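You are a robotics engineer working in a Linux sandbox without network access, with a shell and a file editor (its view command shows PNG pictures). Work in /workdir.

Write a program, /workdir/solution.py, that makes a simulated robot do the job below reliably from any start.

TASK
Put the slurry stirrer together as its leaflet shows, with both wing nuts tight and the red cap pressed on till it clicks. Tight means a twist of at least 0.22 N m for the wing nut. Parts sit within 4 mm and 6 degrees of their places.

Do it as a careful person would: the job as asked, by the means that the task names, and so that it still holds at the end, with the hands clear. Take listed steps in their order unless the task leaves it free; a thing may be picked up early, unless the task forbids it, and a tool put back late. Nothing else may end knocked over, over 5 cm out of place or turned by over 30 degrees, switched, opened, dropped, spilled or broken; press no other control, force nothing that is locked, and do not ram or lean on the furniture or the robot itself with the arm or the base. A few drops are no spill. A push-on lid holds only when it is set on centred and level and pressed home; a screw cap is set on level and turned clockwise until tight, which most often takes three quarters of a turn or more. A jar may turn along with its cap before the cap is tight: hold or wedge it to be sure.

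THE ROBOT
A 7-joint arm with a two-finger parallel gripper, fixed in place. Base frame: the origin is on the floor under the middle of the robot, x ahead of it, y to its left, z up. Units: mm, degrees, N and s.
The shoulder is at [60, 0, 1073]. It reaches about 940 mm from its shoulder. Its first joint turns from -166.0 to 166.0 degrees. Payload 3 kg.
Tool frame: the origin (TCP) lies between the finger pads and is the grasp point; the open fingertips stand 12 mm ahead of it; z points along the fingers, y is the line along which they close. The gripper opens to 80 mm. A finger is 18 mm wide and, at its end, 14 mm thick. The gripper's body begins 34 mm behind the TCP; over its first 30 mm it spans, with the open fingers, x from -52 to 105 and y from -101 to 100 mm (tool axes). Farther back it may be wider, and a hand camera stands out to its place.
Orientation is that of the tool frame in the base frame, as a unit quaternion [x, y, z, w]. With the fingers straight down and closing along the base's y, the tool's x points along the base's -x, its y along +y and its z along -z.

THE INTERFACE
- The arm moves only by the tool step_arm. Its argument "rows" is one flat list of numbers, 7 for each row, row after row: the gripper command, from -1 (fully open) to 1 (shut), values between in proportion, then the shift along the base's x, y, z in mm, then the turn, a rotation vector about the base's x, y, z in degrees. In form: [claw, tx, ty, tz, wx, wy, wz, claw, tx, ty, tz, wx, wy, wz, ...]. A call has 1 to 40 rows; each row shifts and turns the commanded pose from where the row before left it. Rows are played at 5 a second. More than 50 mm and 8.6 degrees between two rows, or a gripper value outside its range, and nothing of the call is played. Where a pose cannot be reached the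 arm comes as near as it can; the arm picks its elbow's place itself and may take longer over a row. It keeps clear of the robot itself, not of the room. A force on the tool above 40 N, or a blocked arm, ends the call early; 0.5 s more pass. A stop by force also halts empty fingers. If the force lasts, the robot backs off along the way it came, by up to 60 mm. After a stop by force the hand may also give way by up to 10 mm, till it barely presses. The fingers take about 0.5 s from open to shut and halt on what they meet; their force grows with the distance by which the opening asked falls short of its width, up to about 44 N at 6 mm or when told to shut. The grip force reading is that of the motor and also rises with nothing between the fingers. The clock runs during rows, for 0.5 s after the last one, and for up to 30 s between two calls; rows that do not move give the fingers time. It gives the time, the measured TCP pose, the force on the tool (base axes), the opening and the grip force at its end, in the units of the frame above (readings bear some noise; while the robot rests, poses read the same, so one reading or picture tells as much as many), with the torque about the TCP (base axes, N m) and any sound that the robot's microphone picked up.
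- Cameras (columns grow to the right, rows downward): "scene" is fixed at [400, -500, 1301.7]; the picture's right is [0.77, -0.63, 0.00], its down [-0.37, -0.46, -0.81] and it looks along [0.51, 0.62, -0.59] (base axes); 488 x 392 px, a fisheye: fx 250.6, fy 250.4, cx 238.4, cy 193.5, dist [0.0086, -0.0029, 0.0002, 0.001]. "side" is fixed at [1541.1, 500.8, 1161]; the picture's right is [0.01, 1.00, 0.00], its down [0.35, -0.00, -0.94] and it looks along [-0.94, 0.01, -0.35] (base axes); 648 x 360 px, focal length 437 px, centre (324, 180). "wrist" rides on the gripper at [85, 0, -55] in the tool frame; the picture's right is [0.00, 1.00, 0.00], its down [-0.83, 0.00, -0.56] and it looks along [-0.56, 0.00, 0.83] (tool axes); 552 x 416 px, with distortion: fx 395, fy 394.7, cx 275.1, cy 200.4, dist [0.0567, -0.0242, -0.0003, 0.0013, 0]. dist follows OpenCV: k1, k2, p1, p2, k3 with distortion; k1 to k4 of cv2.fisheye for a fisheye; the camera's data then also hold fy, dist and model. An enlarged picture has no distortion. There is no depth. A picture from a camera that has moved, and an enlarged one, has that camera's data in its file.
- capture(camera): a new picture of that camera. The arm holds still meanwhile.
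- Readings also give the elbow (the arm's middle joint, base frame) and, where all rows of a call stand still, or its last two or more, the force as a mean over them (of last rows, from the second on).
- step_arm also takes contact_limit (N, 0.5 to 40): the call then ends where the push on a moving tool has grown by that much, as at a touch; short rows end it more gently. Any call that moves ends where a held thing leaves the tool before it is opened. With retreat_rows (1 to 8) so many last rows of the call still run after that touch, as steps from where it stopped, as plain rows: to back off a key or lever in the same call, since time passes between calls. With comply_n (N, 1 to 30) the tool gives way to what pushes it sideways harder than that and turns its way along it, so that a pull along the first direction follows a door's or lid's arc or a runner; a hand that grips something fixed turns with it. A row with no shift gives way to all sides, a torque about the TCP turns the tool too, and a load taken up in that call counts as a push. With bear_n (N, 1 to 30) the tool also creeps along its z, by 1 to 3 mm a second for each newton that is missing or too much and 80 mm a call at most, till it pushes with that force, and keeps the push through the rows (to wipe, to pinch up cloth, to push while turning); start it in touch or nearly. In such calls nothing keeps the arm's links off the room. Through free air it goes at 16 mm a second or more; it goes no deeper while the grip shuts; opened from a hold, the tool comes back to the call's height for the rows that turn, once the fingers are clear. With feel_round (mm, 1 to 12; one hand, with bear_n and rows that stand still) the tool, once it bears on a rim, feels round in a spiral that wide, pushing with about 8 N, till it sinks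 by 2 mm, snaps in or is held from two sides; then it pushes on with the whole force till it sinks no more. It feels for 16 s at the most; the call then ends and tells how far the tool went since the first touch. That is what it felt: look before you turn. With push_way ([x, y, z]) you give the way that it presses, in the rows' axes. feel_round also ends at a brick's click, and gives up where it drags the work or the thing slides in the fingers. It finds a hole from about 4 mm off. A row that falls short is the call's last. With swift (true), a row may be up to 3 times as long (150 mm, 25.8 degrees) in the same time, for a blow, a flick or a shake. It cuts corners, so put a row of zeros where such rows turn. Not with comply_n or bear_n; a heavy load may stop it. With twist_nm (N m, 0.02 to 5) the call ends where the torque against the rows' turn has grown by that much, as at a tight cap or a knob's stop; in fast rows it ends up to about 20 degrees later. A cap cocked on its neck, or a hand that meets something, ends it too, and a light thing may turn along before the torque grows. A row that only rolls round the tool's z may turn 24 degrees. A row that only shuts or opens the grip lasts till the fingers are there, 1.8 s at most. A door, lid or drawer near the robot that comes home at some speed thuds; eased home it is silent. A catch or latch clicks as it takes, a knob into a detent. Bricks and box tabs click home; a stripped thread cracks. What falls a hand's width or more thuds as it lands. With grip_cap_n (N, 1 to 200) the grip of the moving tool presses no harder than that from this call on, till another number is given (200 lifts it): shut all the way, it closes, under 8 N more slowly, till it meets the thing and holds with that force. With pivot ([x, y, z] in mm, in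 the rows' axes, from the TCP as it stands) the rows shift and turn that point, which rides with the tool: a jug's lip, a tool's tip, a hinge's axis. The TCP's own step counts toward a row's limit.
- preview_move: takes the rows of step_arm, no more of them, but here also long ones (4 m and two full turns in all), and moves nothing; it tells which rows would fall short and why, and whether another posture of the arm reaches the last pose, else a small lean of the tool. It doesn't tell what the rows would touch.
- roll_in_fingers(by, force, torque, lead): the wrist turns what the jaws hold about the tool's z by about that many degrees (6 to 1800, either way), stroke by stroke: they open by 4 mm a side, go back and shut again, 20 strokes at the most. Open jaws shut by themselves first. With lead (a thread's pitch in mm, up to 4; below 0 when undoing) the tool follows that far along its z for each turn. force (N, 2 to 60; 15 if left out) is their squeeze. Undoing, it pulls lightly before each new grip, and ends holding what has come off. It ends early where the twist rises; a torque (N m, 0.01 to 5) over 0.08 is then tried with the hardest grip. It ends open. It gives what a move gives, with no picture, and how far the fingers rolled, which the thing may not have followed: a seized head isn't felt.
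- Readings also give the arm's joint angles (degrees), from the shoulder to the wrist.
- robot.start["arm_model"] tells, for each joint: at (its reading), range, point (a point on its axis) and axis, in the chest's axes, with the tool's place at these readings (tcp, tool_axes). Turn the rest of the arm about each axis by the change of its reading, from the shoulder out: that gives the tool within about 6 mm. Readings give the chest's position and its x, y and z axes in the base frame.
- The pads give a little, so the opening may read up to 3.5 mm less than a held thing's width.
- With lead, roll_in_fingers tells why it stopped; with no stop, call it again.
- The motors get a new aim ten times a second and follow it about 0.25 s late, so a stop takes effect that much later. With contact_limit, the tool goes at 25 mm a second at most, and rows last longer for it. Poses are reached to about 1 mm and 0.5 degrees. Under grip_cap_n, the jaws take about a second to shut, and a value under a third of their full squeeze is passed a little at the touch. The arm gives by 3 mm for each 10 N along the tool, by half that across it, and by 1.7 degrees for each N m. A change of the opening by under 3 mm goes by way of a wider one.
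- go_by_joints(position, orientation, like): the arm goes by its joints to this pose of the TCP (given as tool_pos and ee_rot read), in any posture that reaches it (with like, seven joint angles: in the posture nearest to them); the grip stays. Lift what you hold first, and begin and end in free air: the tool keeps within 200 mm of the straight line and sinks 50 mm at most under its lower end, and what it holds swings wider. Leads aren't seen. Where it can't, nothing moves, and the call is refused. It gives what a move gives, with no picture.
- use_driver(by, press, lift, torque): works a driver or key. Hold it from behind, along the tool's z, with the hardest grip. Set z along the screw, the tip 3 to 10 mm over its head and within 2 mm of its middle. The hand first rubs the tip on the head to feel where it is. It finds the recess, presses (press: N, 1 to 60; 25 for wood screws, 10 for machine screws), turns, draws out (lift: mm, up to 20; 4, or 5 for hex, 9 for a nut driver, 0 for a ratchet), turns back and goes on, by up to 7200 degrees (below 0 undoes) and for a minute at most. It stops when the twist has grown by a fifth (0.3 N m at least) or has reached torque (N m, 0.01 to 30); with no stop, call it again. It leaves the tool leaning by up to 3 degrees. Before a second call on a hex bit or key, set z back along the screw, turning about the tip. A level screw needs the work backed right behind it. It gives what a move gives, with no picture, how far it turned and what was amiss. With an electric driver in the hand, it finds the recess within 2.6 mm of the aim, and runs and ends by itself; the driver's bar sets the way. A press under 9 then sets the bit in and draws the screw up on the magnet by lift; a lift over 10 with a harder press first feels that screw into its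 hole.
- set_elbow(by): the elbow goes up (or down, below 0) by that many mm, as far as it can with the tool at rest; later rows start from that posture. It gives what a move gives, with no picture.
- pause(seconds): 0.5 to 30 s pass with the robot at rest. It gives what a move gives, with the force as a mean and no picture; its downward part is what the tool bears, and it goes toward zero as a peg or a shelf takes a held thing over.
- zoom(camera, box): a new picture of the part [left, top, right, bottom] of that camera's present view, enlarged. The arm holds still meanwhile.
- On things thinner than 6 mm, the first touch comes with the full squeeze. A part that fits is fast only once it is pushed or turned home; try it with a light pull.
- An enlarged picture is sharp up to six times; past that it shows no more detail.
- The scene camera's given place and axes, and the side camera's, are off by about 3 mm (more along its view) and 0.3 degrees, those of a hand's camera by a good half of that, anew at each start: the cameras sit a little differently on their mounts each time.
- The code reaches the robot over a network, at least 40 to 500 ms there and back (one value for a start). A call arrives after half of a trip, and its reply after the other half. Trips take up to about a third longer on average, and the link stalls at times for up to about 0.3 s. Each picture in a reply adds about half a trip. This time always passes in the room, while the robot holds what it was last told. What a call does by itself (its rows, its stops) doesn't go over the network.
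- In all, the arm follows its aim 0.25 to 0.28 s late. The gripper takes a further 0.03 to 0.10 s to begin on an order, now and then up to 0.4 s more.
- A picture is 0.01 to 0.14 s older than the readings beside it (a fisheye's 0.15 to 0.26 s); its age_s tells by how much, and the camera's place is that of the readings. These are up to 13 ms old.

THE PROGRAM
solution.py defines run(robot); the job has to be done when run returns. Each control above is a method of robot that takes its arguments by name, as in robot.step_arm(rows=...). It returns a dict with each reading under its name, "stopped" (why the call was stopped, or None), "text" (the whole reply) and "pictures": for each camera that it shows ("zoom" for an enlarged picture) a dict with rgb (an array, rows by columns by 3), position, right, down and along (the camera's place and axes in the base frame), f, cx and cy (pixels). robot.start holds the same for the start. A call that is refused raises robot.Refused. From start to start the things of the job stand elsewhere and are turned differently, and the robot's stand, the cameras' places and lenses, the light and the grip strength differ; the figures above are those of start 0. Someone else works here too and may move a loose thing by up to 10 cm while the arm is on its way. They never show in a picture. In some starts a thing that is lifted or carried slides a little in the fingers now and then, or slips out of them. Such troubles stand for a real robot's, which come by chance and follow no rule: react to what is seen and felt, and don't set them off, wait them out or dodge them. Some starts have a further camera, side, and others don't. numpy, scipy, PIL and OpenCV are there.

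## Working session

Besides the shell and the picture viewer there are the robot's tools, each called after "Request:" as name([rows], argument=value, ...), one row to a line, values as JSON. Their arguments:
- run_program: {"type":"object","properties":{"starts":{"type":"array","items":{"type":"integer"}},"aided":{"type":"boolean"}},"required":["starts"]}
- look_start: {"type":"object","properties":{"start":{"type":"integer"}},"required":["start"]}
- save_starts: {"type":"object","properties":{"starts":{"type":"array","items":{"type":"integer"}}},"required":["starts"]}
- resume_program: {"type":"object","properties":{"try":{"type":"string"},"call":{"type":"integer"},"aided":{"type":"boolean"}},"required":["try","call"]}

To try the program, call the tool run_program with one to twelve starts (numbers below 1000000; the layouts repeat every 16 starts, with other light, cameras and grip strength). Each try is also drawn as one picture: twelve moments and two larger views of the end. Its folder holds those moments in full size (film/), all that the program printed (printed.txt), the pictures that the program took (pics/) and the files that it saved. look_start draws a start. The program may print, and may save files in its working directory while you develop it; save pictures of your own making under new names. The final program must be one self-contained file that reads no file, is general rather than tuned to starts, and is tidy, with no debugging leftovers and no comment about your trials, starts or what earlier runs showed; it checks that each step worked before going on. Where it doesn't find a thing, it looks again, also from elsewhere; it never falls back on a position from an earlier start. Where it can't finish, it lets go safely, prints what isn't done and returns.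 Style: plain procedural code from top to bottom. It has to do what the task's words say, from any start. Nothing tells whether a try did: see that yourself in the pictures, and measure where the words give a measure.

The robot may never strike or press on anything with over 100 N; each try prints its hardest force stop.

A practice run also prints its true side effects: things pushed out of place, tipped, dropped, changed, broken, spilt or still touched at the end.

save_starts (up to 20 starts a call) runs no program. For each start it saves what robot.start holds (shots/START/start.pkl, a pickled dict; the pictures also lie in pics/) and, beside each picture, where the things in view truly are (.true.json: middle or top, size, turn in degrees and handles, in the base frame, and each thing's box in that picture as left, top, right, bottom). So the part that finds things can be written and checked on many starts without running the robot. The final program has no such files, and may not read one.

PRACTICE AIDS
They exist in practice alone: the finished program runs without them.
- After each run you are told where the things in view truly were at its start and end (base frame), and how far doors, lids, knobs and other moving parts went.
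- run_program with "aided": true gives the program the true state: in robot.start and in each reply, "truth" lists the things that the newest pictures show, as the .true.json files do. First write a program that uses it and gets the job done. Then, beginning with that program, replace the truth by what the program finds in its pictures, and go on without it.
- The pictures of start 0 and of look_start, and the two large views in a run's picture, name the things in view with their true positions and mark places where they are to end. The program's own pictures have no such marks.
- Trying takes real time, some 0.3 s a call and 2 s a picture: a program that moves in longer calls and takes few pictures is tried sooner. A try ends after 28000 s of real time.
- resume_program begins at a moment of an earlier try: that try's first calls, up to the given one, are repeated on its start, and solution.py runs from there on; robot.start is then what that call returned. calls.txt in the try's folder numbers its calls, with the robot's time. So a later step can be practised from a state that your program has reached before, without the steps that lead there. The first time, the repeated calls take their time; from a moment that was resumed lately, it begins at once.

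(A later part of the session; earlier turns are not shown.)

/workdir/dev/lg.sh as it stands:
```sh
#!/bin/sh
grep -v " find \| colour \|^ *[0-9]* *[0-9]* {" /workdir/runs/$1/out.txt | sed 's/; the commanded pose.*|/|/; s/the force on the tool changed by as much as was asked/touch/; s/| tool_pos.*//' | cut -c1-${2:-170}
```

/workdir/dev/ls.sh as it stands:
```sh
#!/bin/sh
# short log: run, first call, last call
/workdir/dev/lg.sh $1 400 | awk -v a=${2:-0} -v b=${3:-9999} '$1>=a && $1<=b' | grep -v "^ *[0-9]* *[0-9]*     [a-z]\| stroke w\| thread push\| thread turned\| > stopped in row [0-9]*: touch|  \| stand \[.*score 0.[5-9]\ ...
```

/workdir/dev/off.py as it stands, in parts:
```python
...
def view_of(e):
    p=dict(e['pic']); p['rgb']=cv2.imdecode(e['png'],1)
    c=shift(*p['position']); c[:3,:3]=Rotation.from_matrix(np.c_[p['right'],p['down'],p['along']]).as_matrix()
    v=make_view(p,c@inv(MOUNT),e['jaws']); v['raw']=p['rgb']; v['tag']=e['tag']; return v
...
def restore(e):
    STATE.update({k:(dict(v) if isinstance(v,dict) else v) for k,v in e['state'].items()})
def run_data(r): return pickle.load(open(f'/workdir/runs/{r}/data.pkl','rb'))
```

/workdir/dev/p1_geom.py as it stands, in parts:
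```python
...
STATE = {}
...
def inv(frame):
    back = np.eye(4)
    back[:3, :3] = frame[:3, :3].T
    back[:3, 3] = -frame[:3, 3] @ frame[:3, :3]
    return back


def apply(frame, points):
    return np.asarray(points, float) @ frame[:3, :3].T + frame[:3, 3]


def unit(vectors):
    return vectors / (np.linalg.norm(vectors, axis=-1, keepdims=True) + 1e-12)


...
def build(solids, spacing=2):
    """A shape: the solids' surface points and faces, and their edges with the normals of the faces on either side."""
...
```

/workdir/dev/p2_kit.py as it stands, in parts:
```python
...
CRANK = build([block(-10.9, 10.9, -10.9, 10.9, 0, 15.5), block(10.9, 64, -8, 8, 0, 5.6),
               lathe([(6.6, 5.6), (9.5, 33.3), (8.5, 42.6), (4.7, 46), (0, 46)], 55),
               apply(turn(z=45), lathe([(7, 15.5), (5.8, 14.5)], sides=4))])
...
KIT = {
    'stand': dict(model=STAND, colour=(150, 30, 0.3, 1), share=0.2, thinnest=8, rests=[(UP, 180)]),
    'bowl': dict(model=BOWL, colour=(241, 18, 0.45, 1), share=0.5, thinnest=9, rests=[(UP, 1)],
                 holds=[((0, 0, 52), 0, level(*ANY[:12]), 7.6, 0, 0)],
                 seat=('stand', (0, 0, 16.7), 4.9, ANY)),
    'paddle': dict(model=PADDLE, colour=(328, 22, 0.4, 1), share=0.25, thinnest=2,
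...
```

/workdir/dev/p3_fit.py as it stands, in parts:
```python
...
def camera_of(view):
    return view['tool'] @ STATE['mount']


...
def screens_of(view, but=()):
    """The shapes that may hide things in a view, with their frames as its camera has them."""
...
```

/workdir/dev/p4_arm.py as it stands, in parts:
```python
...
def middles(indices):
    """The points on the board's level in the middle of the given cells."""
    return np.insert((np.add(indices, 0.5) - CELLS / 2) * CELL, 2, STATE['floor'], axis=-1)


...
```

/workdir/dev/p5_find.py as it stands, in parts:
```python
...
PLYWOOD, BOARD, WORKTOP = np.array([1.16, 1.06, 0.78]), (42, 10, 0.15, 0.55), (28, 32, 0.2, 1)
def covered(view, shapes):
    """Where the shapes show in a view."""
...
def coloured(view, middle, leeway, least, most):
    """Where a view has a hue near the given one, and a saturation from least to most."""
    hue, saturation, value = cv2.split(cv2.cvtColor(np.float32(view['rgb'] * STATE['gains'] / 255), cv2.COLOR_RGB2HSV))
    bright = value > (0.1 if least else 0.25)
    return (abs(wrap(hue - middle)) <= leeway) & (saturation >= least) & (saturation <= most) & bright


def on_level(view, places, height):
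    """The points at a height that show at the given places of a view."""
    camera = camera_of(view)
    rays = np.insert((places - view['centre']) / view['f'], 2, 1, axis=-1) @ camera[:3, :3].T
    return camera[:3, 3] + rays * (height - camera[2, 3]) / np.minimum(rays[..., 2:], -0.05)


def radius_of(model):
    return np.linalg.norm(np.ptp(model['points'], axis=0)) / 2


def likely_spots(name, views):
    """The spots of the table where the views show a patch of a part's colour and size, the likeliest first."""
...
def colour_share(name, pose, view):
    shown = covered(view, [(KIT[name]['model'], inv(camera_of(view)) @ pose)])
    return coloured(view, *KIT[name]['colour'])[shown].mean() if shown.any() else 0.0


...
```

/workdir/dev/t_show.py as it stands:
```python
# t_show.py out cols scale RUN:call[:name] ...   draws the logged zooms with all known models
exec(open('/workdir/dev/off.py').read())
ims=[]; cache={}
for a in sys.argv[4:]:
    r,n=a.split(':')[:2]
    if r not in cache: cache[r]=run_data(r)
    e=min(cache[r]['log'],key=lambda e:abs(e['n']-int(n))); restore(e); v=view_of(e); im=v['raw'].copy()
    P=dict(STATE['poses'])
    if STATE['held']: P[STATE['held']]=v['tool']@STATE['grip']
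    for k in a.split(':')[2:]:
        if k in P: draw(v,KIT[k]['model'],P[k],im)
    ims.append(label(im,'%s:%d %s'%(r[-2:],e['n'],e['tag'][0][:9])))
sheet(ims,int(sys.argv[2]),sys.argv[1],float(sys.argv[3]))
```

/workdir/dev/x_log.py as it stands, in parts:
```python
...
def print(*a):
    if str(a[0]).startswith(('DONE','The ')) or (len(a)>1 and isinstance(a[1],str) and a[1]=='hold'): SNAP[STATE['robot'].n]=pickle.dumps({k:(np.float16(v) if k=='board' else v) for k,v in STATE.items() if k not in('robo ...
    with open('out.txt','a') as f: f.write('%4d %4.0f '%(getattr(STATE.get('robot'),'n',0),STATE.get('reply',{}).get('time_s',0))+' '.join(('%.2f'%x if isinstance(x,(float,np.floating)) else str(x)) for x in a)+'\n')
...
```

View /workdir/v/a.png

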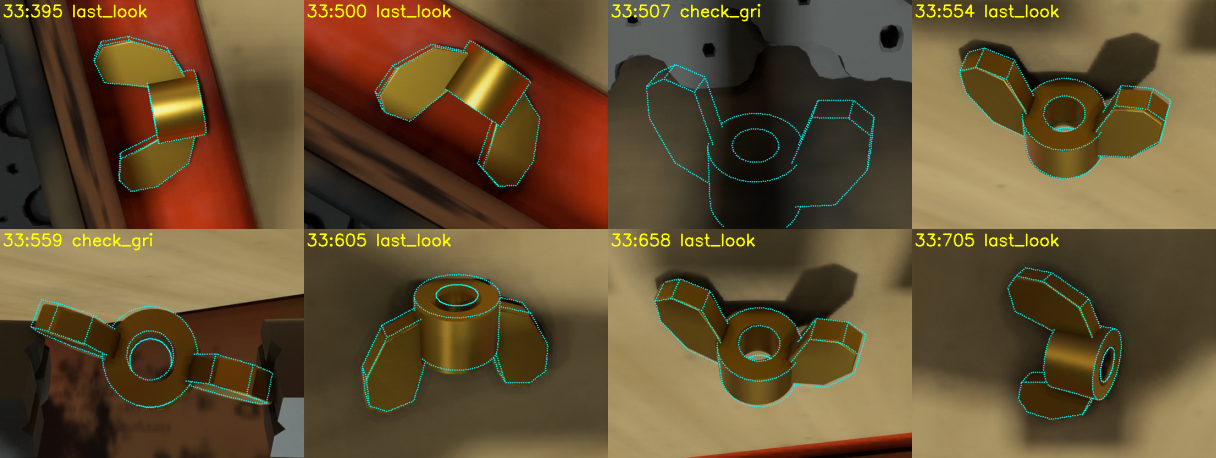

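```bash
cd /workdir; for r in 021_start32 021_start33 021_start35 021_start37 021_start41 021_start42 021_start43 021_start46 026_start37 026_start42; do echo == $r; dev/ls.sh $r 0 999 150 | awk '/ hold /{h=$0} /grasp width/{g=$1" "$2} /The .*:|set down/{ if(h!="")print h" | grasp@"g; h=""; print "     "$0}' | cut -c1-170 | head -14; done
```

```text
== 021_start32
 172 378 first nut hold 18 [-3. -1. 16.] cost 90.27 doubt 0 pick [25. 17. 123.] place [-8. -29. -15.] at [222. -125. 0.] tilt 0 | grasp@180 406
      181 407 The first nut: it slipped out of the fingers.
 244 529 The first nut: there is no room to take hold of it. | grasp@180 406
      244 529 The first nut: there is no room to take hold of it.
 282 610 first nut hold 18 [-2. -2. 21.] cost 158.44 doubt 14 pick [18. -14. -42.] place [4. -6. 210.] at [-102. -0. 118.] tilt 0 | grasp@180 406
      287 645 The first nut: it is no longer where it was.
 324 711 The first nut: there is no room to take hold of it. | grasp@180 406
      324 711 The first nut: there is no room to take hold of it.
 362 790 first nut hold 18 [-2. -2. 21.] cost 158.18 doubt 14 pick [18. -14. -42.] place [4. -6. 210.] at [-102. -0. 118.] tilt 0 | grasp@180 406
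      367 825 The first nut: it is no longer where it was.
 408 900 The first nut: there is no room to take hold of it. | grasp@180 406
      408 900 The first nut: there is no room to take hold of it.
 444 977 The first nut: there is no room to take hold of it. | grasp@180 406
      444 977 The first nut: there is no room to take hold of it.
== 021_start33
 175 306 first nut hold 42 [-0. 0. 24.] cost 13.70 doubt 0 pick [0. 1. 163.] place [-0. 0. 150.] at [-102. -0. 118.] tilt 0 | grasp@183 331
      198 353 The first nut: the thread did not catch.
      201 366 The first nut: it slipped out of the fingers.
 354 634 second nut hold 42 [-2. 7. 12.] cost 228.73 doubt 6 pick [30. -2. 266.] place [-22. 21. 47.] at [-170. -146. 9.] tilt 90 | grasp@248 466
      359 657 The second nut: it is no longer where it was.
 407 740 second nut hold 42 [-2. 7. 12.] cost 228.55 doubt 8 pick [31. -2. 265.] place [-23. 21. 48.] at [-168. -148. 9.] tilt 89 | grasp@248 466
      412 774 The second nut: it is no longer where it was.
 452 843 second nut hold 42 [-2. 7. 12.] cost 228.64 doubt 6 pick [30. -2. 266.] place [-22. 21. 47.] at [-170. -145. 9.] tilt 90 | grasp@248 466
      456 874 The second nut: something was in the way.
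 496 941 second nut hold 42 [-2. 7. 12.] cost 234.37 doubt 6 pick [23. -2. 266.] place [-17. 15. 47.] at [-168. -148. 9.] tilt 90 | grasp@248 466
      500 973 The second nut: something was in the way.
 540 1041 second nut hold 42 [-2. 6. 12.] cost 265.23 doubt 6 pick [15. -1. 266.] place [-11. 10. 47.] at [-170. -146. 9.] tilt 90 | grasp@248 466
      545 1073 The second nut: it is no longer where it was.
 585 1142 second nut hold 42 [-2. 7. 12.] cost 239.66 doubt 6 pick [30. -2. 266.] place [-22. 20. 47.] at [-170. -146. 9.] tilt 90 | grasp@248 466
== 021_start35
 174 316 first nut hold 42 [-0. -0. 21.] cost 28.72 doubt 0 pick [-9. -3. 47.] place [-2. 8. 106.] at [-102. -0. 118.] tilt 0 | grasp@181 340
      186 350 first nut set down; cost 15.29 lowest -0.64
 308 563 second nut hold 18 [-3. -0. 16.] cost 80.80 doubt 0 pick [21. -10. 65.] place [0. -23. -0.] at [244. -145. 0.] tilt 0 | grasp@316 589
      321 600 second nut set down; cost 19.46 lowest -0.43
== 021_start37
 152 293 bar hold 38 [90. -0. 15.] cost 57.91 doubt 0 pick [1. -0. 137.] place [0. -0. -45.] at [-0. -0. 97.] tilt 0 | grasp@160 317
      169 329 The bar: the stand is no longer where it was.
      174 355 bar set down; cost 19.52 lowest -0.57
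 213 419 bar hold 38 [-36. 0. 17.] cost 39.13 doubt 0 pick [9. -5. 60.] place [5. 5. 135.] at [-0. -0. 97.] tilt 0 | grasp@224 455
      230 462 The bar: the stand is no longer where it was.
      235 483 bar set down; cost 22.00 lowest 0.16
 274 544 bar hold 38 [-36. 0. 18.] cost 38.27 doubt 0 pick [9. 0. 59.] place [5. 5. 135.] at [-0. -0. 97.] tilt 0 | grasp@282 578
      285 581 The bar: it slipped out of the fingers.
 324 642 bar hold 38 [-36. -0. 17.] cost 37.79 doubt 0 pick [6. -5. 57.] place [5. 5. 135.] at [-0. -0. 97.] tilt 0 | grasp@333 675
      339 682 The bar: the stand is no longer where it was.
      344 703 bar set down; cost 21.23 lowest -0.03
 383 762 bar hold 38 [-36. 0. 19.] cost 38.52 doubt 0 pick [9. -0. 60.] place [5. 5. 135.] at [-0. -0. 97.] tilt 0 | grasp@391 796
      397 802 The bar: the stand is no longer where it was.
      402 823 bar set down; cost 21.11 lowest -0.34
== 021_start41
 88 139 bowl hold 7.60 [-0. 0. 52.] cost 18.79 doubt 0 pick [7. 0. 90.] place [7. 0. 90.] at [0. -0. 12.] tilt 0 | grasp@
      92 165 The bowl: something was in the way.
 219 366 first nut hold 42 [0. -1. 21.] cost 76.84 doubt 0 pick [27. 12. 114.] place [15. -26. 30.] at [-156. -154. 0.] tilt 0 | grasp@227 389
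      232 399 first nut set down; cost 21.19 lowest 3.74
 358 591 second nut hold 13 [-0. 17. 7.] cost 200.15 doubt 0 pick [17. 5. 107.] place [4. 17. 168.] at [-231. -115. 9.] tilt 90 | grasp@366 612
      371 621 second nut set down; cost 115.96 lowest -0.20
 380 632 second nut hold 42 [-2. 7. 20.] cost 93.26 doubt 0 pick [30. -6. 78.] place [17. -47. 200.] at [-156. -155. 2.] tilt 10 | grasp@389 661
      394 671 second nut set down; cost 36.77 lowest -0.45
 520 872 crank hold 21.80 [0. 0. 14.] cost 20.81 doubt 0 pick [-1. 1. -10.] place [-0. 0. 135.] at [-1. -0. 114.] tilt 0 | grasp@528 895
      531 899 The crank: it slipped out of the fingers.
 580 946 crank hold 19 [55. 7. 32.] cost 206.47 doubt 0 pick [24. 7. 113.] place [1. 25. 183.] at [171. -114. 11.] tilt 87 | grasp@588 978
      593 988 crank set down; cost 119.67 lowest -0.57
 602 999 crank hold 19 [55. 8. 35.] cost 123.91 doubt 0 pick [23. -26. 34.] place [26. -45. 210.] at [63. -166. 0.] tilt 0 | grasp@610 1029
      615 1042 crank set down; cost 28.56 lowest -0.97
== 021_start42
 292 483 second nut hold 42 [2. 7. 20.] cost 97.12 doubt 0 pick [21. -10. 65.] place [10. -46. 193.] at [155. -156. 3.] tilt 20 | grasp@299 507
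      304 518 second nut set down; cost 46.14 lowest -0.34
 337 528 second nut hold 42 [-0. 1. 21.] cost 54.36 doubt 0 pick [7. -12. 31.] place [13. -7. 60.] at [223. -126. 0.] tilt 0 | grasp@299 507
      342 553 The second nut: it is no longer where it was.
 563 595 The second nut: there is no room to take hold of it. | grasp@299 507
      563 595 The second nut: there is no room to take hold of it.
 713 868 The crank: there is no room to take hold of it. | grasp@609 709
      713 868 The crank: there is no room to take hold of it.
 751 918 crank hold 21.80 [-0. 0. 14.] cost 20.11 doubt 0 pick [-1. 0. 151.] place [-0. 0. 135.] at [-1. -0. 114.] tilt 0 | grasp@761 952
      766 963 crank set down; cost 22.74 lowest -0.76
 775 974 crank hold 21.80 [0. 0. 15.] cost 18.43 doubt 0 pick [0. 0. -30.] place [-0. 0. 135.] at [-1. -0. 114.] tilt 0 | grasp@784 999
      790 1008 The crank: the paddle is no longer where it was.
      795 1030 crank set down; cost 12.47 lowest 5.90
 834 1079 crank hold 21.80 [0. 0. 15.] cost 18.73 doubt 0 pick [-1. 1. -29.] place [-0. 0. 135.] at [-1. -0. 114.] tilt 0 | grasp@842 1116
== 021_start43
 92 158 bowl hold 7.60 [0. 0. 52.] cost 12.79 doubt 0 pick [0. 0. 0.] place [0. 0. 90.] at [-0. 0. 12.] tilt 0 | grasp@101 192
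      110 210 The bowl: it slipped out of the fingers.
 148 271 bar hold 38 [0. -0. 14.] cost 31.98 doubt 0 pick [-0. -0. 118.] place [-0. 0. 135.] at [-0. 0. 97.] tilt 0 | grasp@156 294
      162 299 The bar: the stand is no longer where it was.
      167 319 bar set down; cost 22.09 lowest -0.89
 208 379 bar hold 38 [-35. 0. 15.] cost 32.03 doubt 0 pick [0. 0. 120.] place [-0. 0. 135.] at [-0. 0. 97.] tilt 0 | grasp@216 414
      222 419 The bar: the stand is no longer where it was.
      227 439 bar set down; cost 22.16 lowest -0.28
 421 772 second nut hold 42 [-0. 0. 23.] cost 15.25 doubt 0 pick [-1. 0. 204.] place [-0. 0. 165.] at [102. 0. 118.] tilt 0 | grasp@429 797
      431 798 The second nut: it does not sit in the fingers as it should.
      432 799 The second nut: it slipped out of the fingers.
 471 855 second nut hold 13 [0. 17. 7.] cost 179.11 doubt 0 pick [6. -8. 152.] place [-2. 10. -56.] at [190. -133. 9.] tilt 81 | grasp@479 886
      482 889 The second nut: it slipped out of the fingers.
== 021_start46
== 026_start37
== 026_start42
 314 520 second nut hold 42 [2. 7. 20.] cost 97.15 doubt 0 pick [21. -10. 65.] place [10. -46. 193.] at [155. -156. 3.] tilt 20 | grasp@321 547
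      326 560 second nut set down; cost 46.29 lowest -0.63
 451 769 The crank: there is no room to take hold of it. | grasp@342 598
      451 769 The crank: there is no room to take hold of it.
```

```bash
cd /workdir; dev/ls.sh 026_start33 0 170 170; echo; dev/ls.sh 026_start42 300 553 170 | grep -v "before the grasp\|reached"; grep " find \| colour " runs/026_start33/out.txt | awk '$1<170' | cut -c1-100; python3 - <<'E'
exec(open('/workdir/dev/off.py').read())
d=run_data('026_start33')
S=d['state']['poses']['stand']
for e in d['log']:
    if e['n'] in (718,721,724,790,826):
        v=view_of(e)
        for x in e['truth']:
            if x['name']=='wing nut' and x['centre'][2]>950: print(e['n'],apply(inv(v['tool']),x['centre']).round(),e['jaws'])
last=None
for e in d['log']:
    for x in e['truth'] or []:
        if x['name']=='bridge bar' and e['n']<260 and x['centre']!=last: print(e['n'],x['centre'], e['state']['poses'].get('bar',np.eye(4))[:3,3]); last=x['centre']
e=[e for e in d['log'] if e['n']==204][0]; print(e['state']['poses']['bar'])
E
```

```text
 30 42 calibrated [-0.59 -0.54 0.23 0.01 0.01 -0. 0.08 -0.85 -0.19 -0.04 0.09 0.03] 0.57
 70 109 unwound [6.3, -44.6, 48.7, 148.2, -2.5, 65.3, -88.4] [62.7, -28.7, -1.0, 144.9, -33.7, 77.6, -61.8]
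 82 134 unwound [48.2, -20.8, -53.3, 131.8, -28.1, 56.4, -124.9] [-6.3, -13.2, -2.4, 131.4, -8.1, 53.7, -139.9]
 87 140 bowl hold 7.60 [0. 0. 52.] cost 11.62 doubt 0 pick [0. 0. 45.] place [0. 0. 60.] at [0. -0. 12.] tilt 0
 92 167 bowl before the grasp [0.72 0.18 0.85 0.11 -0.11 0.01] score 0.51
 97 177 bowl reached, off by [-1.16 -0.27 -0.35 -0.04 -0.2 0.04]
 98 178 bowl grasp width 7.20 of 7.60 force 41.00 [-0.6, 0.8, -0.2]
 100 179 bowl in hand [0.38 0.17 -1.22 0.01 0.3 -0.13] score 0.51
 101 183 > stopped in row 7: the held thing left the tool| [0.7, -0.9, 0.0] 0.00
 101 183 The bowl: it slipped out of the fingers.
 139 246 bowl hold 7.60 [0. 0. 52.] cost 11.58 doubt 0 pick [0. -0. 135.] place [0. -0. 60.] at [0. -0. 12.] tilt 0
 144 275 bowl before the grasp [-0.88 0.17 1.65 0.89 -0.12 0.32] score 0.44
 148 283 bowl reached, off by [-0.81 -0.23 0.84 0.06 0.04 -0.08]
 149 284 bowl grasp width 7.50 of 7.60 force 41.10 [0.2, -0.8, 0.2]
 151 285 bowl in hand [-0.48 0.82 -0.81 -0.05 0.29 0.47] score 0.51
 154 297 bowl in hand [-0.04 -0.03 0.04 -0.03 -0.03 0.16] score 0.52
 160 305 bowl insert [0. 0.] short -0.09 off [-1.28 0.53 -0.09 0.01 0.1 -0.12] [-0.8, 0.1, 0.9]
 170 318 bowl inspected at [0.15 -2.08 11.4] tilt 0.08 yaw 15.36 score 0.55
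 170 318 DONE bowl

 304 511 tighten [-0.06 -0.06 -0.01 0.03 0.08 0.08 0.06 0.14 0.06 0.14 0.13 0.13 0.2 0.25 0.31 0.33 0.37 0.34] 16.80 [-1.3, -0.1, 2.0]
 313 520 first nut inspected at [-101.95 -0.53 110.96] tilt 0.17 yaw 107.75 score 0.61
 313 520 DONE first nut
 314 520 second nut hold 42 [2. 7. 20.] cost 97.15 doubt 0 pick [21. -10. 65.] place [10. -46. 193.] at [155. -156. 3.] tilt 20
 321 547 second nut grasp width 39.80 of 42 force 40.80 [-0.8, -1.7, 0.7]
 323 548 second nut in hand [0.27 -0.73 -0.37 0.35 0.61 -1.03] score 0.66
 326 560 second nut set down; cost 46.29 lowest -0.63
 334 570 second nut hold 42 [-0. -0. 21.] cost 11.12 doubt 0 pick [0. 1. 31.] place [-0. -0. 165.] at [102. -0. 118.] tilt 0
 342 598 second nut grasp width 41.10 of 42 force 41.20 [0.4, 0.0, 0.1]
 344 599 second nut in hand [0.34 -0.76 -0.77 0.57 0.48 0.21] score 0.56
 347 606 second nut in hand [-0.29 -0.01 0.2 -0.02 -0.36 0.09] score 0.58
 353 612 second nut insert [0. 0.] short 1.21 off [0.5 -0.2 1.21 -0.15 -0.05 -0.06] [-0.1, 1.0, 0.9]
 368 633 second nut inspected at [102.4 -0.5 117.84] tilt 0.56 yaw 119.81 score 0.58
 442 757 tighten [0.02 0.01 -0.03 0.01 0.04 0.04 0.09 0.11 0.07 0.16 0.2 0.3 0.29 0.23 0.24 0.25 0.37 0.41 0.49 0.52] 16.70 [-0.6, 0.4, 0.4]
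 451 769 second nut inspected at [102.1 -0.51 110.67] tilt 0.34 yaw 50.12 score 0.55
 451 769 DONE second nut
 451 769 The crank: there is no room to take hold of it.
 488 818 crank hold 21.80 [-0. 0. 14.] cost 20.12 doubt 0 pick [-1. 0. 151.] place [-0. 0. 134.] at [-1. -1. 115.] tilt 0
 496 849 crank grasp width 21.30 of 21.80 force 40.70 [0.5, -0.4, -0.9]
 498 850 crank in hand [0.36 0.28 -0.17 0.19 0.06 -0.08] score 0.43
 501 856 crank in hand [0.04 0.01 -0.01 -0.15 -0.04 0.06] score 0.48
 507 864 crank insert [0. 0.] short -0.75 off [0.57 -0.54 -0.75 0.11 0.02 -0.14] [-0.1, -0.6, 0.3]
 517 877 crank inspected at [-0.73 -0.52 114.69] tilt 3.43 yaw 0.56 score 0.49
 517 877 DONE crank
 518 877 cap hold 22 [0. -0. 16.] cost 14.85 doubt 0 pick [-1. -1. 73.] place [0. 0. 120.] at [-0. -2. 132.] tilt 0
 526 901 cap grasp width 20.50 of 22 force 41.60 [0.3, -0.4, -0.1]
 528 902 cap in hand [0.44 -1. -0.83 -1.02 -1.35 0.73] score 0.54
 531 907 cap in hand [-0.11 0.09 0.08 -1.04 -0.63 -0.36] score 0.65
 537 913 cap insert [0. 0.] short -0.53 off [0.7 -0.1 -0.53 -0.02 -0.02 0.22] [-0.1, -0.6, 0.2]
 542 918 > None | : snap [0.4, -0.5, 9.1] 20.50
 543 919 cap pressed 6.00 [-3.0, -2.0, 13.4]
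 553 932 cap inspected at [-1.3 -1.06 130.19] tilt 1.76 yaw 16.13 score 0.53
 553 932 DONE cap
 553 932 The stirrer is put together.
   5    7 stand score 0.59 colour 0.87
   5    7 find stand [572.34 203.66 760.  ] True
  58   81 bowl score 0.58 colour 0.92
  58   81 find bowl [600.04 442.06 769.01] True
  62   90 paddle score 0.63 colour 0.47
  62   90 find paddle [702.12 -38.95 769.01] True
  66  100 bar score 0.65 colour 0.82
  66  100 find bar [416.18 115.47 769.01] True
  72  111 first nut score 0.64 colour 0.75
  72  111 find first nut [344.2  234.91 769.01] True
  76  120 second nut score 0.57 colour 0.74
  76  120 find second nut [467.46 519.01 769.01] True
  80  129 crank score 0.52 colour 0.60
  80  129 find crank [483.44  -2.9  769.01] True
  86  140 cap score 0.65 colour 0.82
  86  140 find cap [560.08   4.93 769.01] True
 138  246 bowl score 0.51 colour 0.86
 138  246 find bowl [585.68 442.43 768.97] True
718 [  1. -36.   7.] 79.7
721 [  1. -35.   7.] 79.7
724 [  1. -36.   7.] 79.7
790 [ -0. -36.   7.] 79.7
826 [  1. -35.   7.] 79.7
1 [428.0, 195.0, 766.0] [0. 0. 0.]
204 [448.0, 252.0, 766.0] [427.89 195.17 757.29]
257 [448.0, 251.0, 796.0] [0. 0. 0.]
[[ -0.03  -1.     0.03 427.89]
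 [  1.    -0.03  -0.01 195.17]
 [  0.01   0.03   1.   757.29]
 [  0.     0.     0.     1.  ]]
```

```bash
cd /workdir; cat >> dev/off.py <<'E'
def snap(d,n):
    import zlib
    STATE.update(pickle.loads(zlib.decompress(d['snap'][n]))); STATE['board']=np.float32(STATE['board'])
def clmap(out='cl.png'):
    S=STATE['poses']['stand']; C=apply(inv(S),STATE['clutter']); im=np.zeros((600,1200,3),np.uint8)
    B=apply(inv(S),middles(np.argwhere((STATE['board']>0)&(STATE['board']<3))))
    for q in B: cv2.circle(im,(int(500+q[0]),int(280-q[1])),0,(90,90,90),-1)
    for q in C[np.argsort(C[:,2])]:
        cv2.circle(im,(int(500+q[0]),int(280-q[1])),1,tuple(int(c) for c in cv2.applyColorMap(np.uint8([[np.clip(q[2]*1.2,0,255)]]),cv2.COLORMAP_JET)[0,0]),-1)
    for k,p in STATE['poses'].items():
        for q in apply(inv(S)@p,KIT[k]['model']['points'][::7]): cv2.circle(im,(int(500+q[0]),int(280-q[1])),0,(255,255,255),-1)
    cv2.imwrite('/workdir/v/'+out,im)
E
python3 - <<'E'
exec(open('/workdir/dev/off.py').read())
d=run_data('026_start42'); print(sorted(d['snap']))
for n in (451,488):
    snap(d,n); S=STATE['poses']['stand']; print((inv(S)@STATE['poses']['crank']).round(2))
    C=apply(inv(STATE['poses']['crank']),STATE['clutter']); print(C[np.linalg.norm(C[:,:2],axis=1)<130].round()[::5])
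    if n==451: clmap()
E
grep " find \| colour " runs/026_start42/out.txt | grep crank; awk '$1==451' runs/026_start42/out.txt | cut -c1-200 | head
```

```text
[83, 115, 116, 144, 145, 196, 197, 313, 314, 334, 451, 488, 517, 518, 553]
[[ -0.95   0.     0.3  403.84]
 [ -0.3    0.    -0.95  90.31]
 [ -0.    -1.    -0.    13.37]
 [  0.     0.     0.     1.  ]]
[[ -15.  -95.  127.]
 [ -15.  -91.  130.]
 [ -14.  -90.  131.]
 [  12.  -93.  127.]
 [ -11.  -72.  139.]
 [  14.  -92.  128.]
 [  -9.  -70.  140.]
 [  16.  -91.  129.]
 [  16.  -89.  130.]
 [  15.  -87.  131.]
 [   3.  -75.  137.]
 [   5.  -76.  137.]
 [   8.  -77.  137.]
 [  20.  -85.  132.]
 [  22.  -66.  143.]
 [  21.  -66.  145.]
 [  38.  -67.  143.]
 [  39.  -67.  145.]
 [  50.  -65.  145.]
 [  48.  -62.  148.]
 [  48.  -55.  152.]
 [  61.  -62.  145.]
 [  60.  -57.  147.]
 [  30.  -23.  168.]
 [  62.  -53.  148.]
 [  61.  -51.  150.]
 [  61.  -49.  151.]
 [  62.  -48.  151.]
 [  34.  -23.  170.]
 [  40.  -27.  168.]
 [  44.  -29.  166.]
 [  46.  -29.  166.]
 [  46.  -28.  167.]
 [  60.  -35.  158.]
 [  60.  -34.  159.]
 [  47.  -21.  170.]
 [  61.  -30.  162.]
 [  60.  -25.  165.]
 [  62.  -22.  167.]
 [-116.  -55.  151.]
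 [-106.  -65.  144.]
 [-105.  -65.  144.]
 [-123.  -40.  160.]
 [ -81. -100.  126.]
 [-120.  -41.  158.]
 [ -81.  -98.  127.]
 [-121.  -39.  161.]
 [-101.  -66.  144.]
 [-122.  -37.  162.]
 [ -99.  -66.  143.]
 [-112.  -47.  154.]
 [ -99.  -65.  144.]
 [-114.  -43.  158.]
 [ -97.  -65.  143.]
 [-112.  -45.  157.]
 [ -78.  -92.  129.]
 [-111.  -44.  157.]
 [ -80.  -89.  132.]
 [ -97.  -63.  147.]
 [ -77.  -91.  130.]
 [-114.  -36.  163.]
 [ -93.  -64.  143.]
 [ -78.  -86.  133.]
 [ -77.  -85.  133.]
 [ -91.  -63.  144.]
 [ -80.  -80.  137.]
 [ -78.  -80.  136.]
 [-113.  -27.  168.]
 [ -86.  -65.  144.]
 [ -78.  -76.  139.]
 [-112.  -25.  169.]
 [-111.  -24.  170.]
 [ -81.  -68.  144.]
 [-121.   -5.  179.]
 [-109.  -22.  170.]
 [ -81.  -65.  147.]
 [ -77.  -69.  143.]
 [-116.   -6.  178.]
 [-109.  -15.  172.]
 [-111.  -10.  176.]
 [-110.  -10.  176.]
 [-108.  -10.  177.]
 [ -73.  -62.  146.]
 [-104.  -13.  176.]
 [ -76.  -56.  151.]
 [ -71.  -62.  146.]
 [ -69.  -63.  146.]
 [ -67.  -64.  145.]
 [ -80.  -44.  159.]
 [ -81.  -41.  160.]
 [ -80.  -39.  161.]
 [ -72.  -51.  154.]
 [ -70.  -52.  153.]
 [ -38. -103.  124.]
 [ -78.  -35.  163.]
 [ -37. -104.  124.]
 [ -78.  -34.  163.]
 [ -37. -102.  125.]
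 [ -66.  -51.  154.]
 [ -32. -106.  120.]
 [ -57.  -64.  144.]
 [ -66.  -50.  155.]
 [ -32. -105.  122.]
 [ -46.  -82.  136.]
 [ -63.  -53.  153.]
 [ -31. -105.  121.]
 [ -45.  -81.  137.]
 [ -33. -100.  126.]
 [ -45.  -81.  137.]
 [ -28. -106.  120.]
 [ -51.  -65.  144.]
 [ -41.  -82.  137.]
 [ -36.  -88.  132.]
 [ -57.  -52.  154.]
 [ -40.  -79.  137.]
 [ -21. -110.  118.]
 [ -40.  -76.  139.]
 [ -53.  -53.  152.]
 [ -21. -107.  119.]
 [ -46.  -64.  146.]
 [ -55.  -50.  155.]
 [ -24. -101.  125.]
 [ -52.  -51.  154.]
 [ -23. -101.  124.]
 [ -32.  -86.  134.]
 [ -16. -111.  117.]
 [ -31.  -85.  134.]
 [ -43.  -63.  147.]
 [ -30.  -84.  135.]
 [ -13. -113.  117.]
 [ -34.  -75.  140.]
 [ -12. -112.  118.]
 [ -39.  -63.  147.]
 [ -24.  -88.  133.]
 [ -15. -104.  123.]
 [ -26.  -83.  136.]
 [ -19.  -93.  129.]
 [ -25.  -83.  136.]
 [  -7. -113.  116.]
 [ -24.  -82.  137.]
 [  -5. -113.  116.]
 [ -21.  -86.  135.]
 [ -29.  -69.  143.]
 [ -16.  -93.  130.]
 [ -22.  -81.  137.]
 [  -7. -107.  121.]
 [ -21.  -82.  136.]
 [ -14.  -93.  130.]
 [ -20.  -81.  137.]
 [ -13.  -93.  130.]
 [ -24.  -69.  143.]
 [ -10.  -94.  128.]
 [ -23.  -69.  142.]
 [  -9.  -94.  128.]
 [   5. -118.  113.]
 [  -8.  -94.  128.]
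 [   6. -117.  114.]
 [  -7.  -94.  128.]
 [   6. -117.  114.]
 [  -5.  -94.  128.]
 [   9. -119.  113.]
 [  -3.  -95.  127.]
 [ -16.  -70.  142.]
 [  -2.  -95.  127.]
 [ -15.  -70.  142.]
 [  -2.  -94.  128.]
 [ -13.  -71.  141.]
 [  -1.  -94.  128.]
 [ -12.  -72.  141.]
 [   0.  -94.  129.]
 [  11. -113.  117.]
 [  -9.  -73.  141.]
 [  11. -112.  118.]
 [  15. -117.  114.]
 [  -6.  -74.  140.]
 [  -4.  -75.  139.]
 [  -2.  -77.  138.]
 [  12. -105.  123.]
 [  -1.  -76.  139.]
 [   1.  -77.  138.]
 [  11.  -98.  126.]
 [  12.  -96.  127.]
 [  12.  -95.  128.]
 [  -3.  -64.  147.]
 [  -1.  -64.  147.]
 [   2.  -66.  144.]
 [   9.  -79.  136.]
 [  15.  -89.  130.]
 [   3.  -65.  146.]
 [  11.  -79.  137.]
 [  13.  -80.  136.]
 [  18.  -87.  131.]
 [  19.  -86.  131.]
 [   8.  -65.  147.]
 [  17.  -81.  136.]
 [  19.  -83.  135.]
 [  22.  -86.  132.]
 [  12.  -65.  147.]
 [  14.  -66.  144.]
 [  17.  -66.  144.]
 [  17.  -64.  147.]
 [  19.  -64.  147.]
 [  22.  -65.  146.]
 [  26.  -65.  144.]
 [  26.  -64.  147.]
 [  29.  -65.  145.]
 [   9.  -12.  176.]
 [  11.  -12.  176.]
 [  13.  -14.  175.]
 [  35.  -67.  144.]
 [  54. -114.  117.]
 [  15.  -14.  176.]
 [  17.  -14.  175.]
 [  19.  -15.  175.]
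 [  20.  -15.  174.]
 [  22.  -16.  174.]
 [  23.  -16.  174.]
 [  25.  -16.  174.]
 [  53.  -84.  135.]
 [  47.  -63.  146.]
 [  53.  -77.  139.]
 [  48.  -60.  149.]
 [  50.  -55.  153.]
 [  53.  -36.  162.]]
[[   0.96   -0.28   -0.    103.82]
 [   0.28    0.96    0.01 -254.1 ]
 [  -0.     -0.01    1.     -9.16]
 [   0.      0.      0.      1.  ]]
[]
  76  127 crank score 0.43 colour 0.87
  76  127 find crank [806.33 389.06 768.76] True
 487  818 crank score 0.55 colour 0.60
 487  818 find crank [400.29 332.17 768.88] True
 451  769 stand [ 0.    0.58  0.02  0.   -0.   -0.02] score 0.66
 451  769     bowl [-0.04  0.28  0.13  0.13  0.    0.02] score 0.58
 451  769     paddle [-0.1   0.13  0.09 -0.06  0.06  0.09] score 0.59
 451  769     bar [-0.03  0.05 -0.02  0.04  0.07  0.05] score 0.77
 451  769     first nut [-0.02  0.02  0.05 -0.01  0.    0.18] score 0.59
 451  769 second nut inspected at [102.1   -0.51 110.67] tilt 0.34 yaw 50.12 score 0.55
 451  769 DONE second nut
 451  769 The crank: there is no room to take hold of it.
```

View /workdir/v/cl.png

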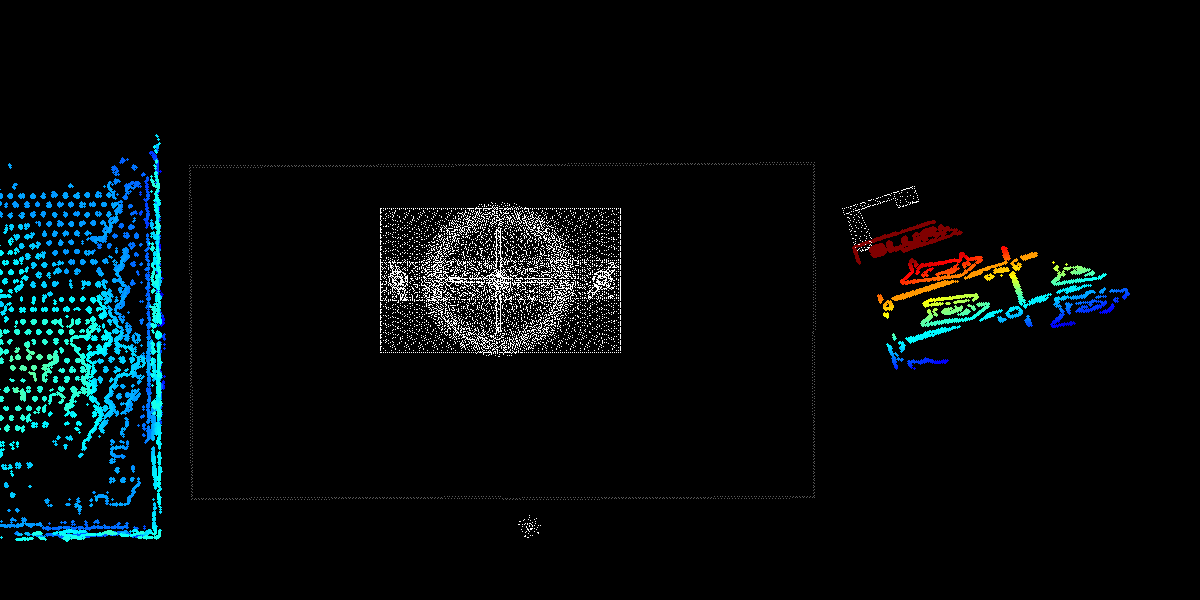

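```bash
cd /workdir; cat > dev/t_knob.py <<'E'
exec(open('/workdir/dev/off.py').read())
import glob
KNOB=build(CRANK['solids'][2:3])
for r in ['026_start32','026_start33','026_start37','026_start42','021_start35','021_start41','021_start43','021_start46','020_start7']:
    d=run_data(r); L=d['log']
    for a,b,c in zip(L,L[1:],L[2:]):
        if b['tag'][0]=='examine' and 'crank' in c['state']['poses'] and 'crank' not in b['state']['poses']:
            restore(c); P=STATE['poses']['crank']; S=STATE['poses']['stand']
            out=[]
            for e in (a,b):
                v=view_of(e); m=covered(v,[(KNOB,inv(camera_of(v))@P)]); m=cv2.erode(np.uint8(m),np.ones((9,9)))>0
                val=v['rgb'].max(2); out.append((np.percentile(val[m],[25,50,75]).round() if m.any() else None, round(float(np.median(val))), round(colour_share('crank',P,v),2)))
            print(r,c['n'],apply(inv(S),P[:3,3]).round(),P[2,:3].round(2),*out)
E
python3 dev/t_knob.py
```

```text
026_start32 84 [ 363. -171.   -9.] [-0. -0.  1.] (array([56., 65., 80.]), 197, np.float64(0.62)) (array([61., 67., 83.]), 222, np.float64(0.57))
026_start32 515 [ -0.  -0. 114.] [0. 0. 1.] (None, 200, 0.0) (None, 195, 0.0)
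026_start32 603 [ -0.  -0. 115.] [0. 0. 1.] (None, 187, 0.0) (None, 196, 0.0)
026_start32 695 [ -0.  -0. 115.] [0. 0. 1.] (None, 201, 0.0) (None, 53, 0.0)
026_start32 787 [ -0.  -0. 115.] [0. 0. 1.] (None, 200, 0.0) (None, 189, 0.0)
026_start32 881 [ -0.  -0. 115.] [0. 0. 1.] (None, 206, 0.0) (None, 56, 0.0)
026_start32 946 [ -0.  -0. 115.] [0. 0. 1.] (None, 215, 0.0) (None, 204, 0.0)
026_start33 84 [185. -90.  -0.] [-0.    0.01  1.  ] (array([34., 36., 39.]), 138, np.float64(0.6)) (array([39., 44., 51.]), 141, np.float64(0.5))
026_start37 87 [246. -88.  -0.] [0.   0.01 1.  ] (array([ 65.,  77., 104.]), 190, np.float64(0.72)) (array([50., 58., 77.]), 176, np.float64(0.65))
026_start42 78 [402.  89.  13.] [-0. -1. -0.] (None, 134, 0.0) (array([226., 227., 228.]), 190, np.float64(0.87))
026_start42 493 [ 104. -254.   -9.] [-0.   -0.01  1.  ] (array([52., 58., 75.]), 84, np.float64(0.6)) (array([42., 49., 61.]), 124, np.float64(0.5))
021_start35 82 [155.  -9.  -1.] [-0.    0.04  1.  ] (array([55., 61., 81.]), 164, np.float64(0.67)) (array([53., 58., 73.]), 169, np.float64(0.59))
021_start41 84 [ 169. -162.    0.] [0.   0.03 1.  ] (array([ 64.,  76., 100.]), 186, np.float64(0.73)) (array([55., 63., 84.]), 194, np.float64(0.65))
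021_start41 585 [232. -21.  12.] [-0.05  1.    0.04] (array([ 74.,  92., 111.]), 219, np.float64(0.75)) (array([ 80., 105., 131.]), 230, np.float64(0.68))
021_start41 607 [ 156. -120.   12.] [-0.07  1.    0.05] (array([64., 86., 99.]), 203, np.float64(0.68)) (array([64., 82., 96.]), 193, np.float64(0.6))
021_start41 842 [ -1.  -0. 114.] [0. 0. 1.] (None, 216, 0.0) (None, 194, 0.0)
021_start41 881 [  62. -167.    1.] [0.01 0.01 1.  ] (array([ 78.,  89., 124.]), 183, np.float64(0.77)) (array([54., 65., 89.]), 202, np.float64(0.65))
021_start43 88 [ 348. -185.   -7.] [0.18 0.02 0.98] (array([52., 64., 72.]), 193, np.float64(0.6)) (array([52., 57., 69.]), 199, np.float64(0.52))
021_start46 93 [174.   4.  -0.] [-0.  0.  1.] (array([15., 18., 21.]), 73, np.float64(0.54)) (array([22., 25., 30.]), 85, np.float64(0.51))
020_start7 86 [232. -43.  -0.] [-0. -0.  1.] (array([43., 51., 67.]), 139, np.float64(0.66)) (array([43., 47., 60.]), 148, np.float64(0.57))
```

```bash
cd /workdir; cat > dev/t_rank.py <<'E'
# rank of the true spot among likely_spots, for every logged survey round
exec(open('/workdir/dev/off.py').read())
if os.path.exists('/tmp/alt.py'): exec(open('/tmp/alt.py').read())
import glob
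TN={'bowl':'small stirrer bowl','paddle':'stirrer paddle','bar':'bridge bar','first nut':'wing nut','crank':'crank','cap':'shaft cap'}
for r in sys.argv[1:]:
    d=run_data(r); L=d['log']; rounds=[]; cur=[]
    for e in L:
        if e['tag'][0]=='overview': cur.append(e)
        elif cur: rounds.append((cur,e)); cur=[]
    for k,(es,nxt) in enumerate(rounds[:5]):
        restore(nxt); views=[view_of(e) for e in es]; out=[]
        for name in TN:
            if name in STATE['poses'] and not (name=='first nut' and 'second nut' not in STATE['poses']): continue
            T=[t['centre'] for e in es for t in e['truth'] or [] if t['name']==TN[name] and t['centre'][2]<860]
            if not T: continue
            sp=likely_spots(name,views); R=radius_of(KIT[name]['model'])
            rk=[i for i,s in enumerate(sp) if min(np.linalg.norm((s-t)[:2]) for t in T)<0.7*R+10]
            out.append('%s %s/%d'%(name[-3:],rk[0] if rk else '--',len(sp)))
        print(r,es[0]['n'],len(es),' '.join(out))
E
rm -f /tmp/alt.py; python3 dev/t_rank.py 026_start32 026_start33 026_start37 026_start42 021_start35 021_start41 021_start43 021_start46 020_start7
```

```text
026_start32 32 12 owl 0/2 dle 0/4 bar 0/5 nut 0/10 ank 2/30 cap 1/30
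026_start32 429 12 ank --/17
026_start32 459 9 ank --/12
026_start32 485 9 ank 14/24
026_start32 521 12 ank 13/28
026_start33 32 12 owl 0/2 dle 0/4 bar 0/6 nut 4/13 ank 0/26 cap 0/23
026_start33 112 12 owl 0/3
026_start33 215 12 bar 1/5
026_start33 416 12 nut 0/11
026_start33 469 12 nut 0/12
026_start37 35 12 owl 0/2 dle 1/5 bar 1/6 nut 0/12 ank 2/30 cap 0/15
026_start42 32 12 owl 0/3 dle 1/4 bar 0/5 nut 0/12 ank 1/30 cap 2/30
026_start42 461 12 ank 0/23
021_start35 32 12 owl 0/4 dle 0/4 bar 1/4 nut 1/13 ank 0/32 cap 1/22
021_start41 32 12 owl 0/3 dle 0/5 bar 1/6 nut 1/14 ank 0/37 cap 0/23
021_start41 103 12 owl 0/4
021_start41 542 12 ank 0/31
021_start41 848 12 ank 0/27
021_start43 32 12 owl 0/3 dle 0/4 bar 0/6 nut 0/16 ank 1/35 cap 0/22
021_start43 178 12 bar 1/5
021_start43 238 12 bar 2/5
021_start43 443 12 nut 0/10
021_start43 493 12 nut 0/8
021_start46 41 12 owl 0/4 dle 0/4 bar 0/5 nut 1/16 ank 1/16 cap 0/40
020_start7 32 12 owl 0/4 dle 0/3 bar 1/5 nut 0/12 ank 0/27 cap 0/19
```

```bash
cd /workdir; cat > /tmp/alt.py <<'E'
def likely_spots(name, views):
    found = []
    for view in views:
        scale = view['f'] / (camera_of(view)[2, 3] - STATE['floor'])
        size = radius_of(KIT[name]['model']) * scale
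        mask = np.uint8(coloured(view, *KIT[name]['colour']) & ~covered(view, screens_of(view)))
        mask = cv2.morphologyEx(mask, cv2.MORPH_OPEN, np.ones((max(round(KIT[name]['thinnest'] * scale), 1),) * 2))
        _, labels, stats, _ = cv2.connectedComponentsWithStats(mask)
        small = stats[:, 2:4].max(1) < 3.5 * size
        mask = np.float32(mask)
        def blob(mask): return cv2.GaussianBlur(mask, (0, 0), 0.4 * size) - 1.5 * cv2.GaussianBlur(mask, (0, 0), size)
        merit = np.maximum(0.4*blob(mask), blob(mask * small[labels]))
        merit *= cv2.GaussianBlur(np.float32(coloured(view, *WORKTOP)), (0, 0), 1.2 * size) ** 2
        for row, column in np.argwhere((merit > 0.002) & (merit == cv2.dilate(merit, np.ones((int(size),) * 2)))):
            found.append((merit[row, column], on_level(view, np.array([column, row]), STATE['floor'] + 10)))
    spots = []
    for _, spot in sorted(found, key=lambda item: -item[0]):
        if all(np.linalg.norm(spot - other) > 0.8 * radius_of(KIT[name]['model']) for other in spots):
            spots.append(spot)
    return spots
E
python3 dev/t_rank.py 026_start32 026_start33 026_start37 026_start42 021_start35 021_start41 021_start43 021_start46 020_start7; python3 dev/t_show.py a.png 4 0.55 026_start32:429 026_start32:435 026_start32:441 026_start32:447 026_start32:459 026_start32:465 026_start32:485 026_start32:497
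```

```text
026_start32 32 12 owl 0/2 dle 0/4 bar 0/5 nut 0/10 ank 1/34 cap 1/30
026_start32 429 12 ank 2/21
026_start32 459 9 ank 2/16
026_start32 485 9 ank 3/27
026_start32 521 12 ank 3/31
026_start33 32 12 owl 0/2 dle 0/4 bar 0/6 nut 3/14 ank 0/29 cap 0/23
026_start33 112 12 owl 0/3
026_start33 215 12 bar 1/5
026_start33 416 12 nut 0/13
026_start33 469 12 nut 0/14
026_start37 35 12 owl 0/2 dle 1/5 bar 1/6 nut 0/15 ank 2/34 cap 0/15
026_start42 32 12 owl 0/3 dle 1/4 bar 0/5 nut 0/13 ank 1/31 cap 2/30
026_start42 461 12 ank 0/24
021_start35 32 12 owl 0/4 dle 0/4 bar 1/4 nut 1/14 ank 0/40 cap 1/22
021_start41 32 12 owl 0/3 dle 0/5 bar 1/6 nut 1/14 ank 0/45 cap 0/23
021_start41 103 12 owl 0/4
021_start41 542 12 ank 0/42
021_start41 848 12 ank 0/33
021_start43 32 12 owl 0/3 dle 0/4 bar 0/6 nut 0/17 ank 1/42 cap 0/22
021_start43 178 12 bar 1/5
021_start43 238 12 bar 2/5
021_start43 443 12 nut 0/10
021_start43 493 12 nut 0/8
021_start46 41 12 owl 0/4 dle 0/4 bar 0/5 nut 1/16 ank 1/18 cap 0/41
020_start7 32 12 owl 0/4 dle 0/4 bar 1/5 nut 0/14 ank 0/30 cap 0/19
```

View /workdir/v/a.png

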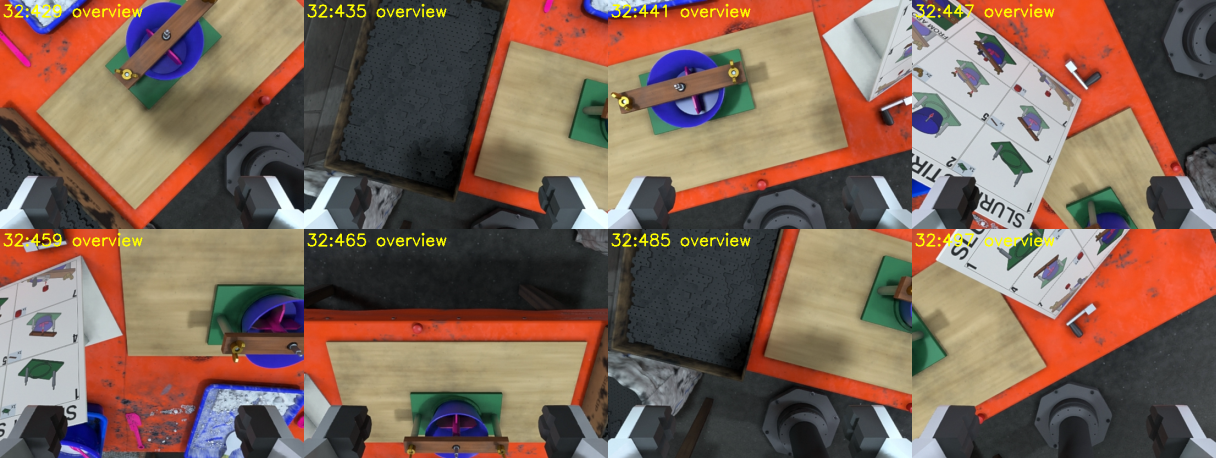

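```bash
cd /workdir; python3 - <<'E'
exec(open('/workdir/dev/off.py').read())
from scipy.spatial import ConvexHull, Delaunay
rng=np.random.default_rng(0)
def com(model):
    P=model['points']; q=rng.uniform(P.min(0),P.max(0),(60000,3)); ins=np.zeros(len(q),bool)
    for s in model['solids']: ins|=Delaunay(s.reshape(-1,3),qhull_options='QJ').find_simplex(q)>=0
    return q[ins].mean(0)
for name in ('paddle','first nut','crank','cap','bar'):
    m=KIT[name]['model']; c=com(m); V=np.concatenate([s.reshape(-1,3) for s in m['solids']]); V=V[ConvexHull(V).vertices]-c
    U=unit(rng.normal(size=(600,3))); step=0.1
    for it in range(500):
        T=unit(U[:,None]+step*rng.normal(size=(600,12,3))); T[:,0]=U
        h=-(T@V.T).min(2); U=T[np.arange(600),h.argmin(1)]; step=max(0.03*0.99**it,0.002)
    U=np.abs(U)*[1,1,0]+U*[0,0,1] if name!='crank' else U*[1,0,1]+np.abs(U)*[0,1,0]
    if name=='cap': U=np.c_[np.hypot(U[:,0],U[:,1]),0*U[:,0],U[:,2]]
    keys,n=np.unique(U.round(1)+0.0,axis=0,return_counts=True)
    print(name,c.round(1),[(tuple(float(x) for x in k),round(float(v)/6)) for k,v in sorted(zip(keys,n),key=lambda t:-t[1])[:6]])
d=run_data('026_start32'); snap(d,936); S=STATE['poses']['stand']; P=STATE['poses']['crank']; print((inv(S)@P).round(2), apply(P,[26.5,0,23])); clmap()
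E
```

```text
paddle [-0.4  0.1 34.3] [((0.7, 0.7, -0.4), 81), ((0.0, 0.0, 1.0), 16), ((0.9, 0.0, -0.5), 1), ((0.7, 0.7, 0.2), 1), ((0.0, 1.0, 0.2), 0)]
first nut [0.  0.  9.8] [((0.3, 1.0, 0.0), 42), ((0.0, 0.0, 1.0), 24), ((0.0, 0.9, -0.5), 18), ((0.1, 1.0, 0.0), 12), ((0.0, 0.0, -1.0), 4), ((0.1, 0.9, -0.4), 0)]
crank [30.9  0.  14.4] [((-0.1, 1.0, 0.0), 70), ((0.0, 0.0, 1.0), 18), ((0.4, 0.0, -0.9), 10), ((-1.0, 0.0, 0.0), 2), ((1.0, 0.0, 0.0), 0)]
cap [-0.  -0.   8.5] [((1.0, 0.0, 0.0), 54), ((0.0, 0.0, -1.0), 27), ((0.0, 0.0, 1.0), 19)]
bar [0.2 0.  7. ] [((0.0, 0.0, 1.0), 39), ((0.0, 0.0, -1.0), 34), ((0.0, 1.0, 0.0), 21), ((0.0, 1.0, 0.1), 1), ((0.0, 0.1, 1.0), 0), ((0.0, 0.2, -1.0), 0)]
[[ -0.94  -0.05  -0.34 464.6 ]
 [ -0.34   0.1    0.93 -96.69]
 [ -0.01   0.99  -0.11   4.9 ]
 [  0.     0.     0.     1.  ]] [730.93 253.49 760.71]
```

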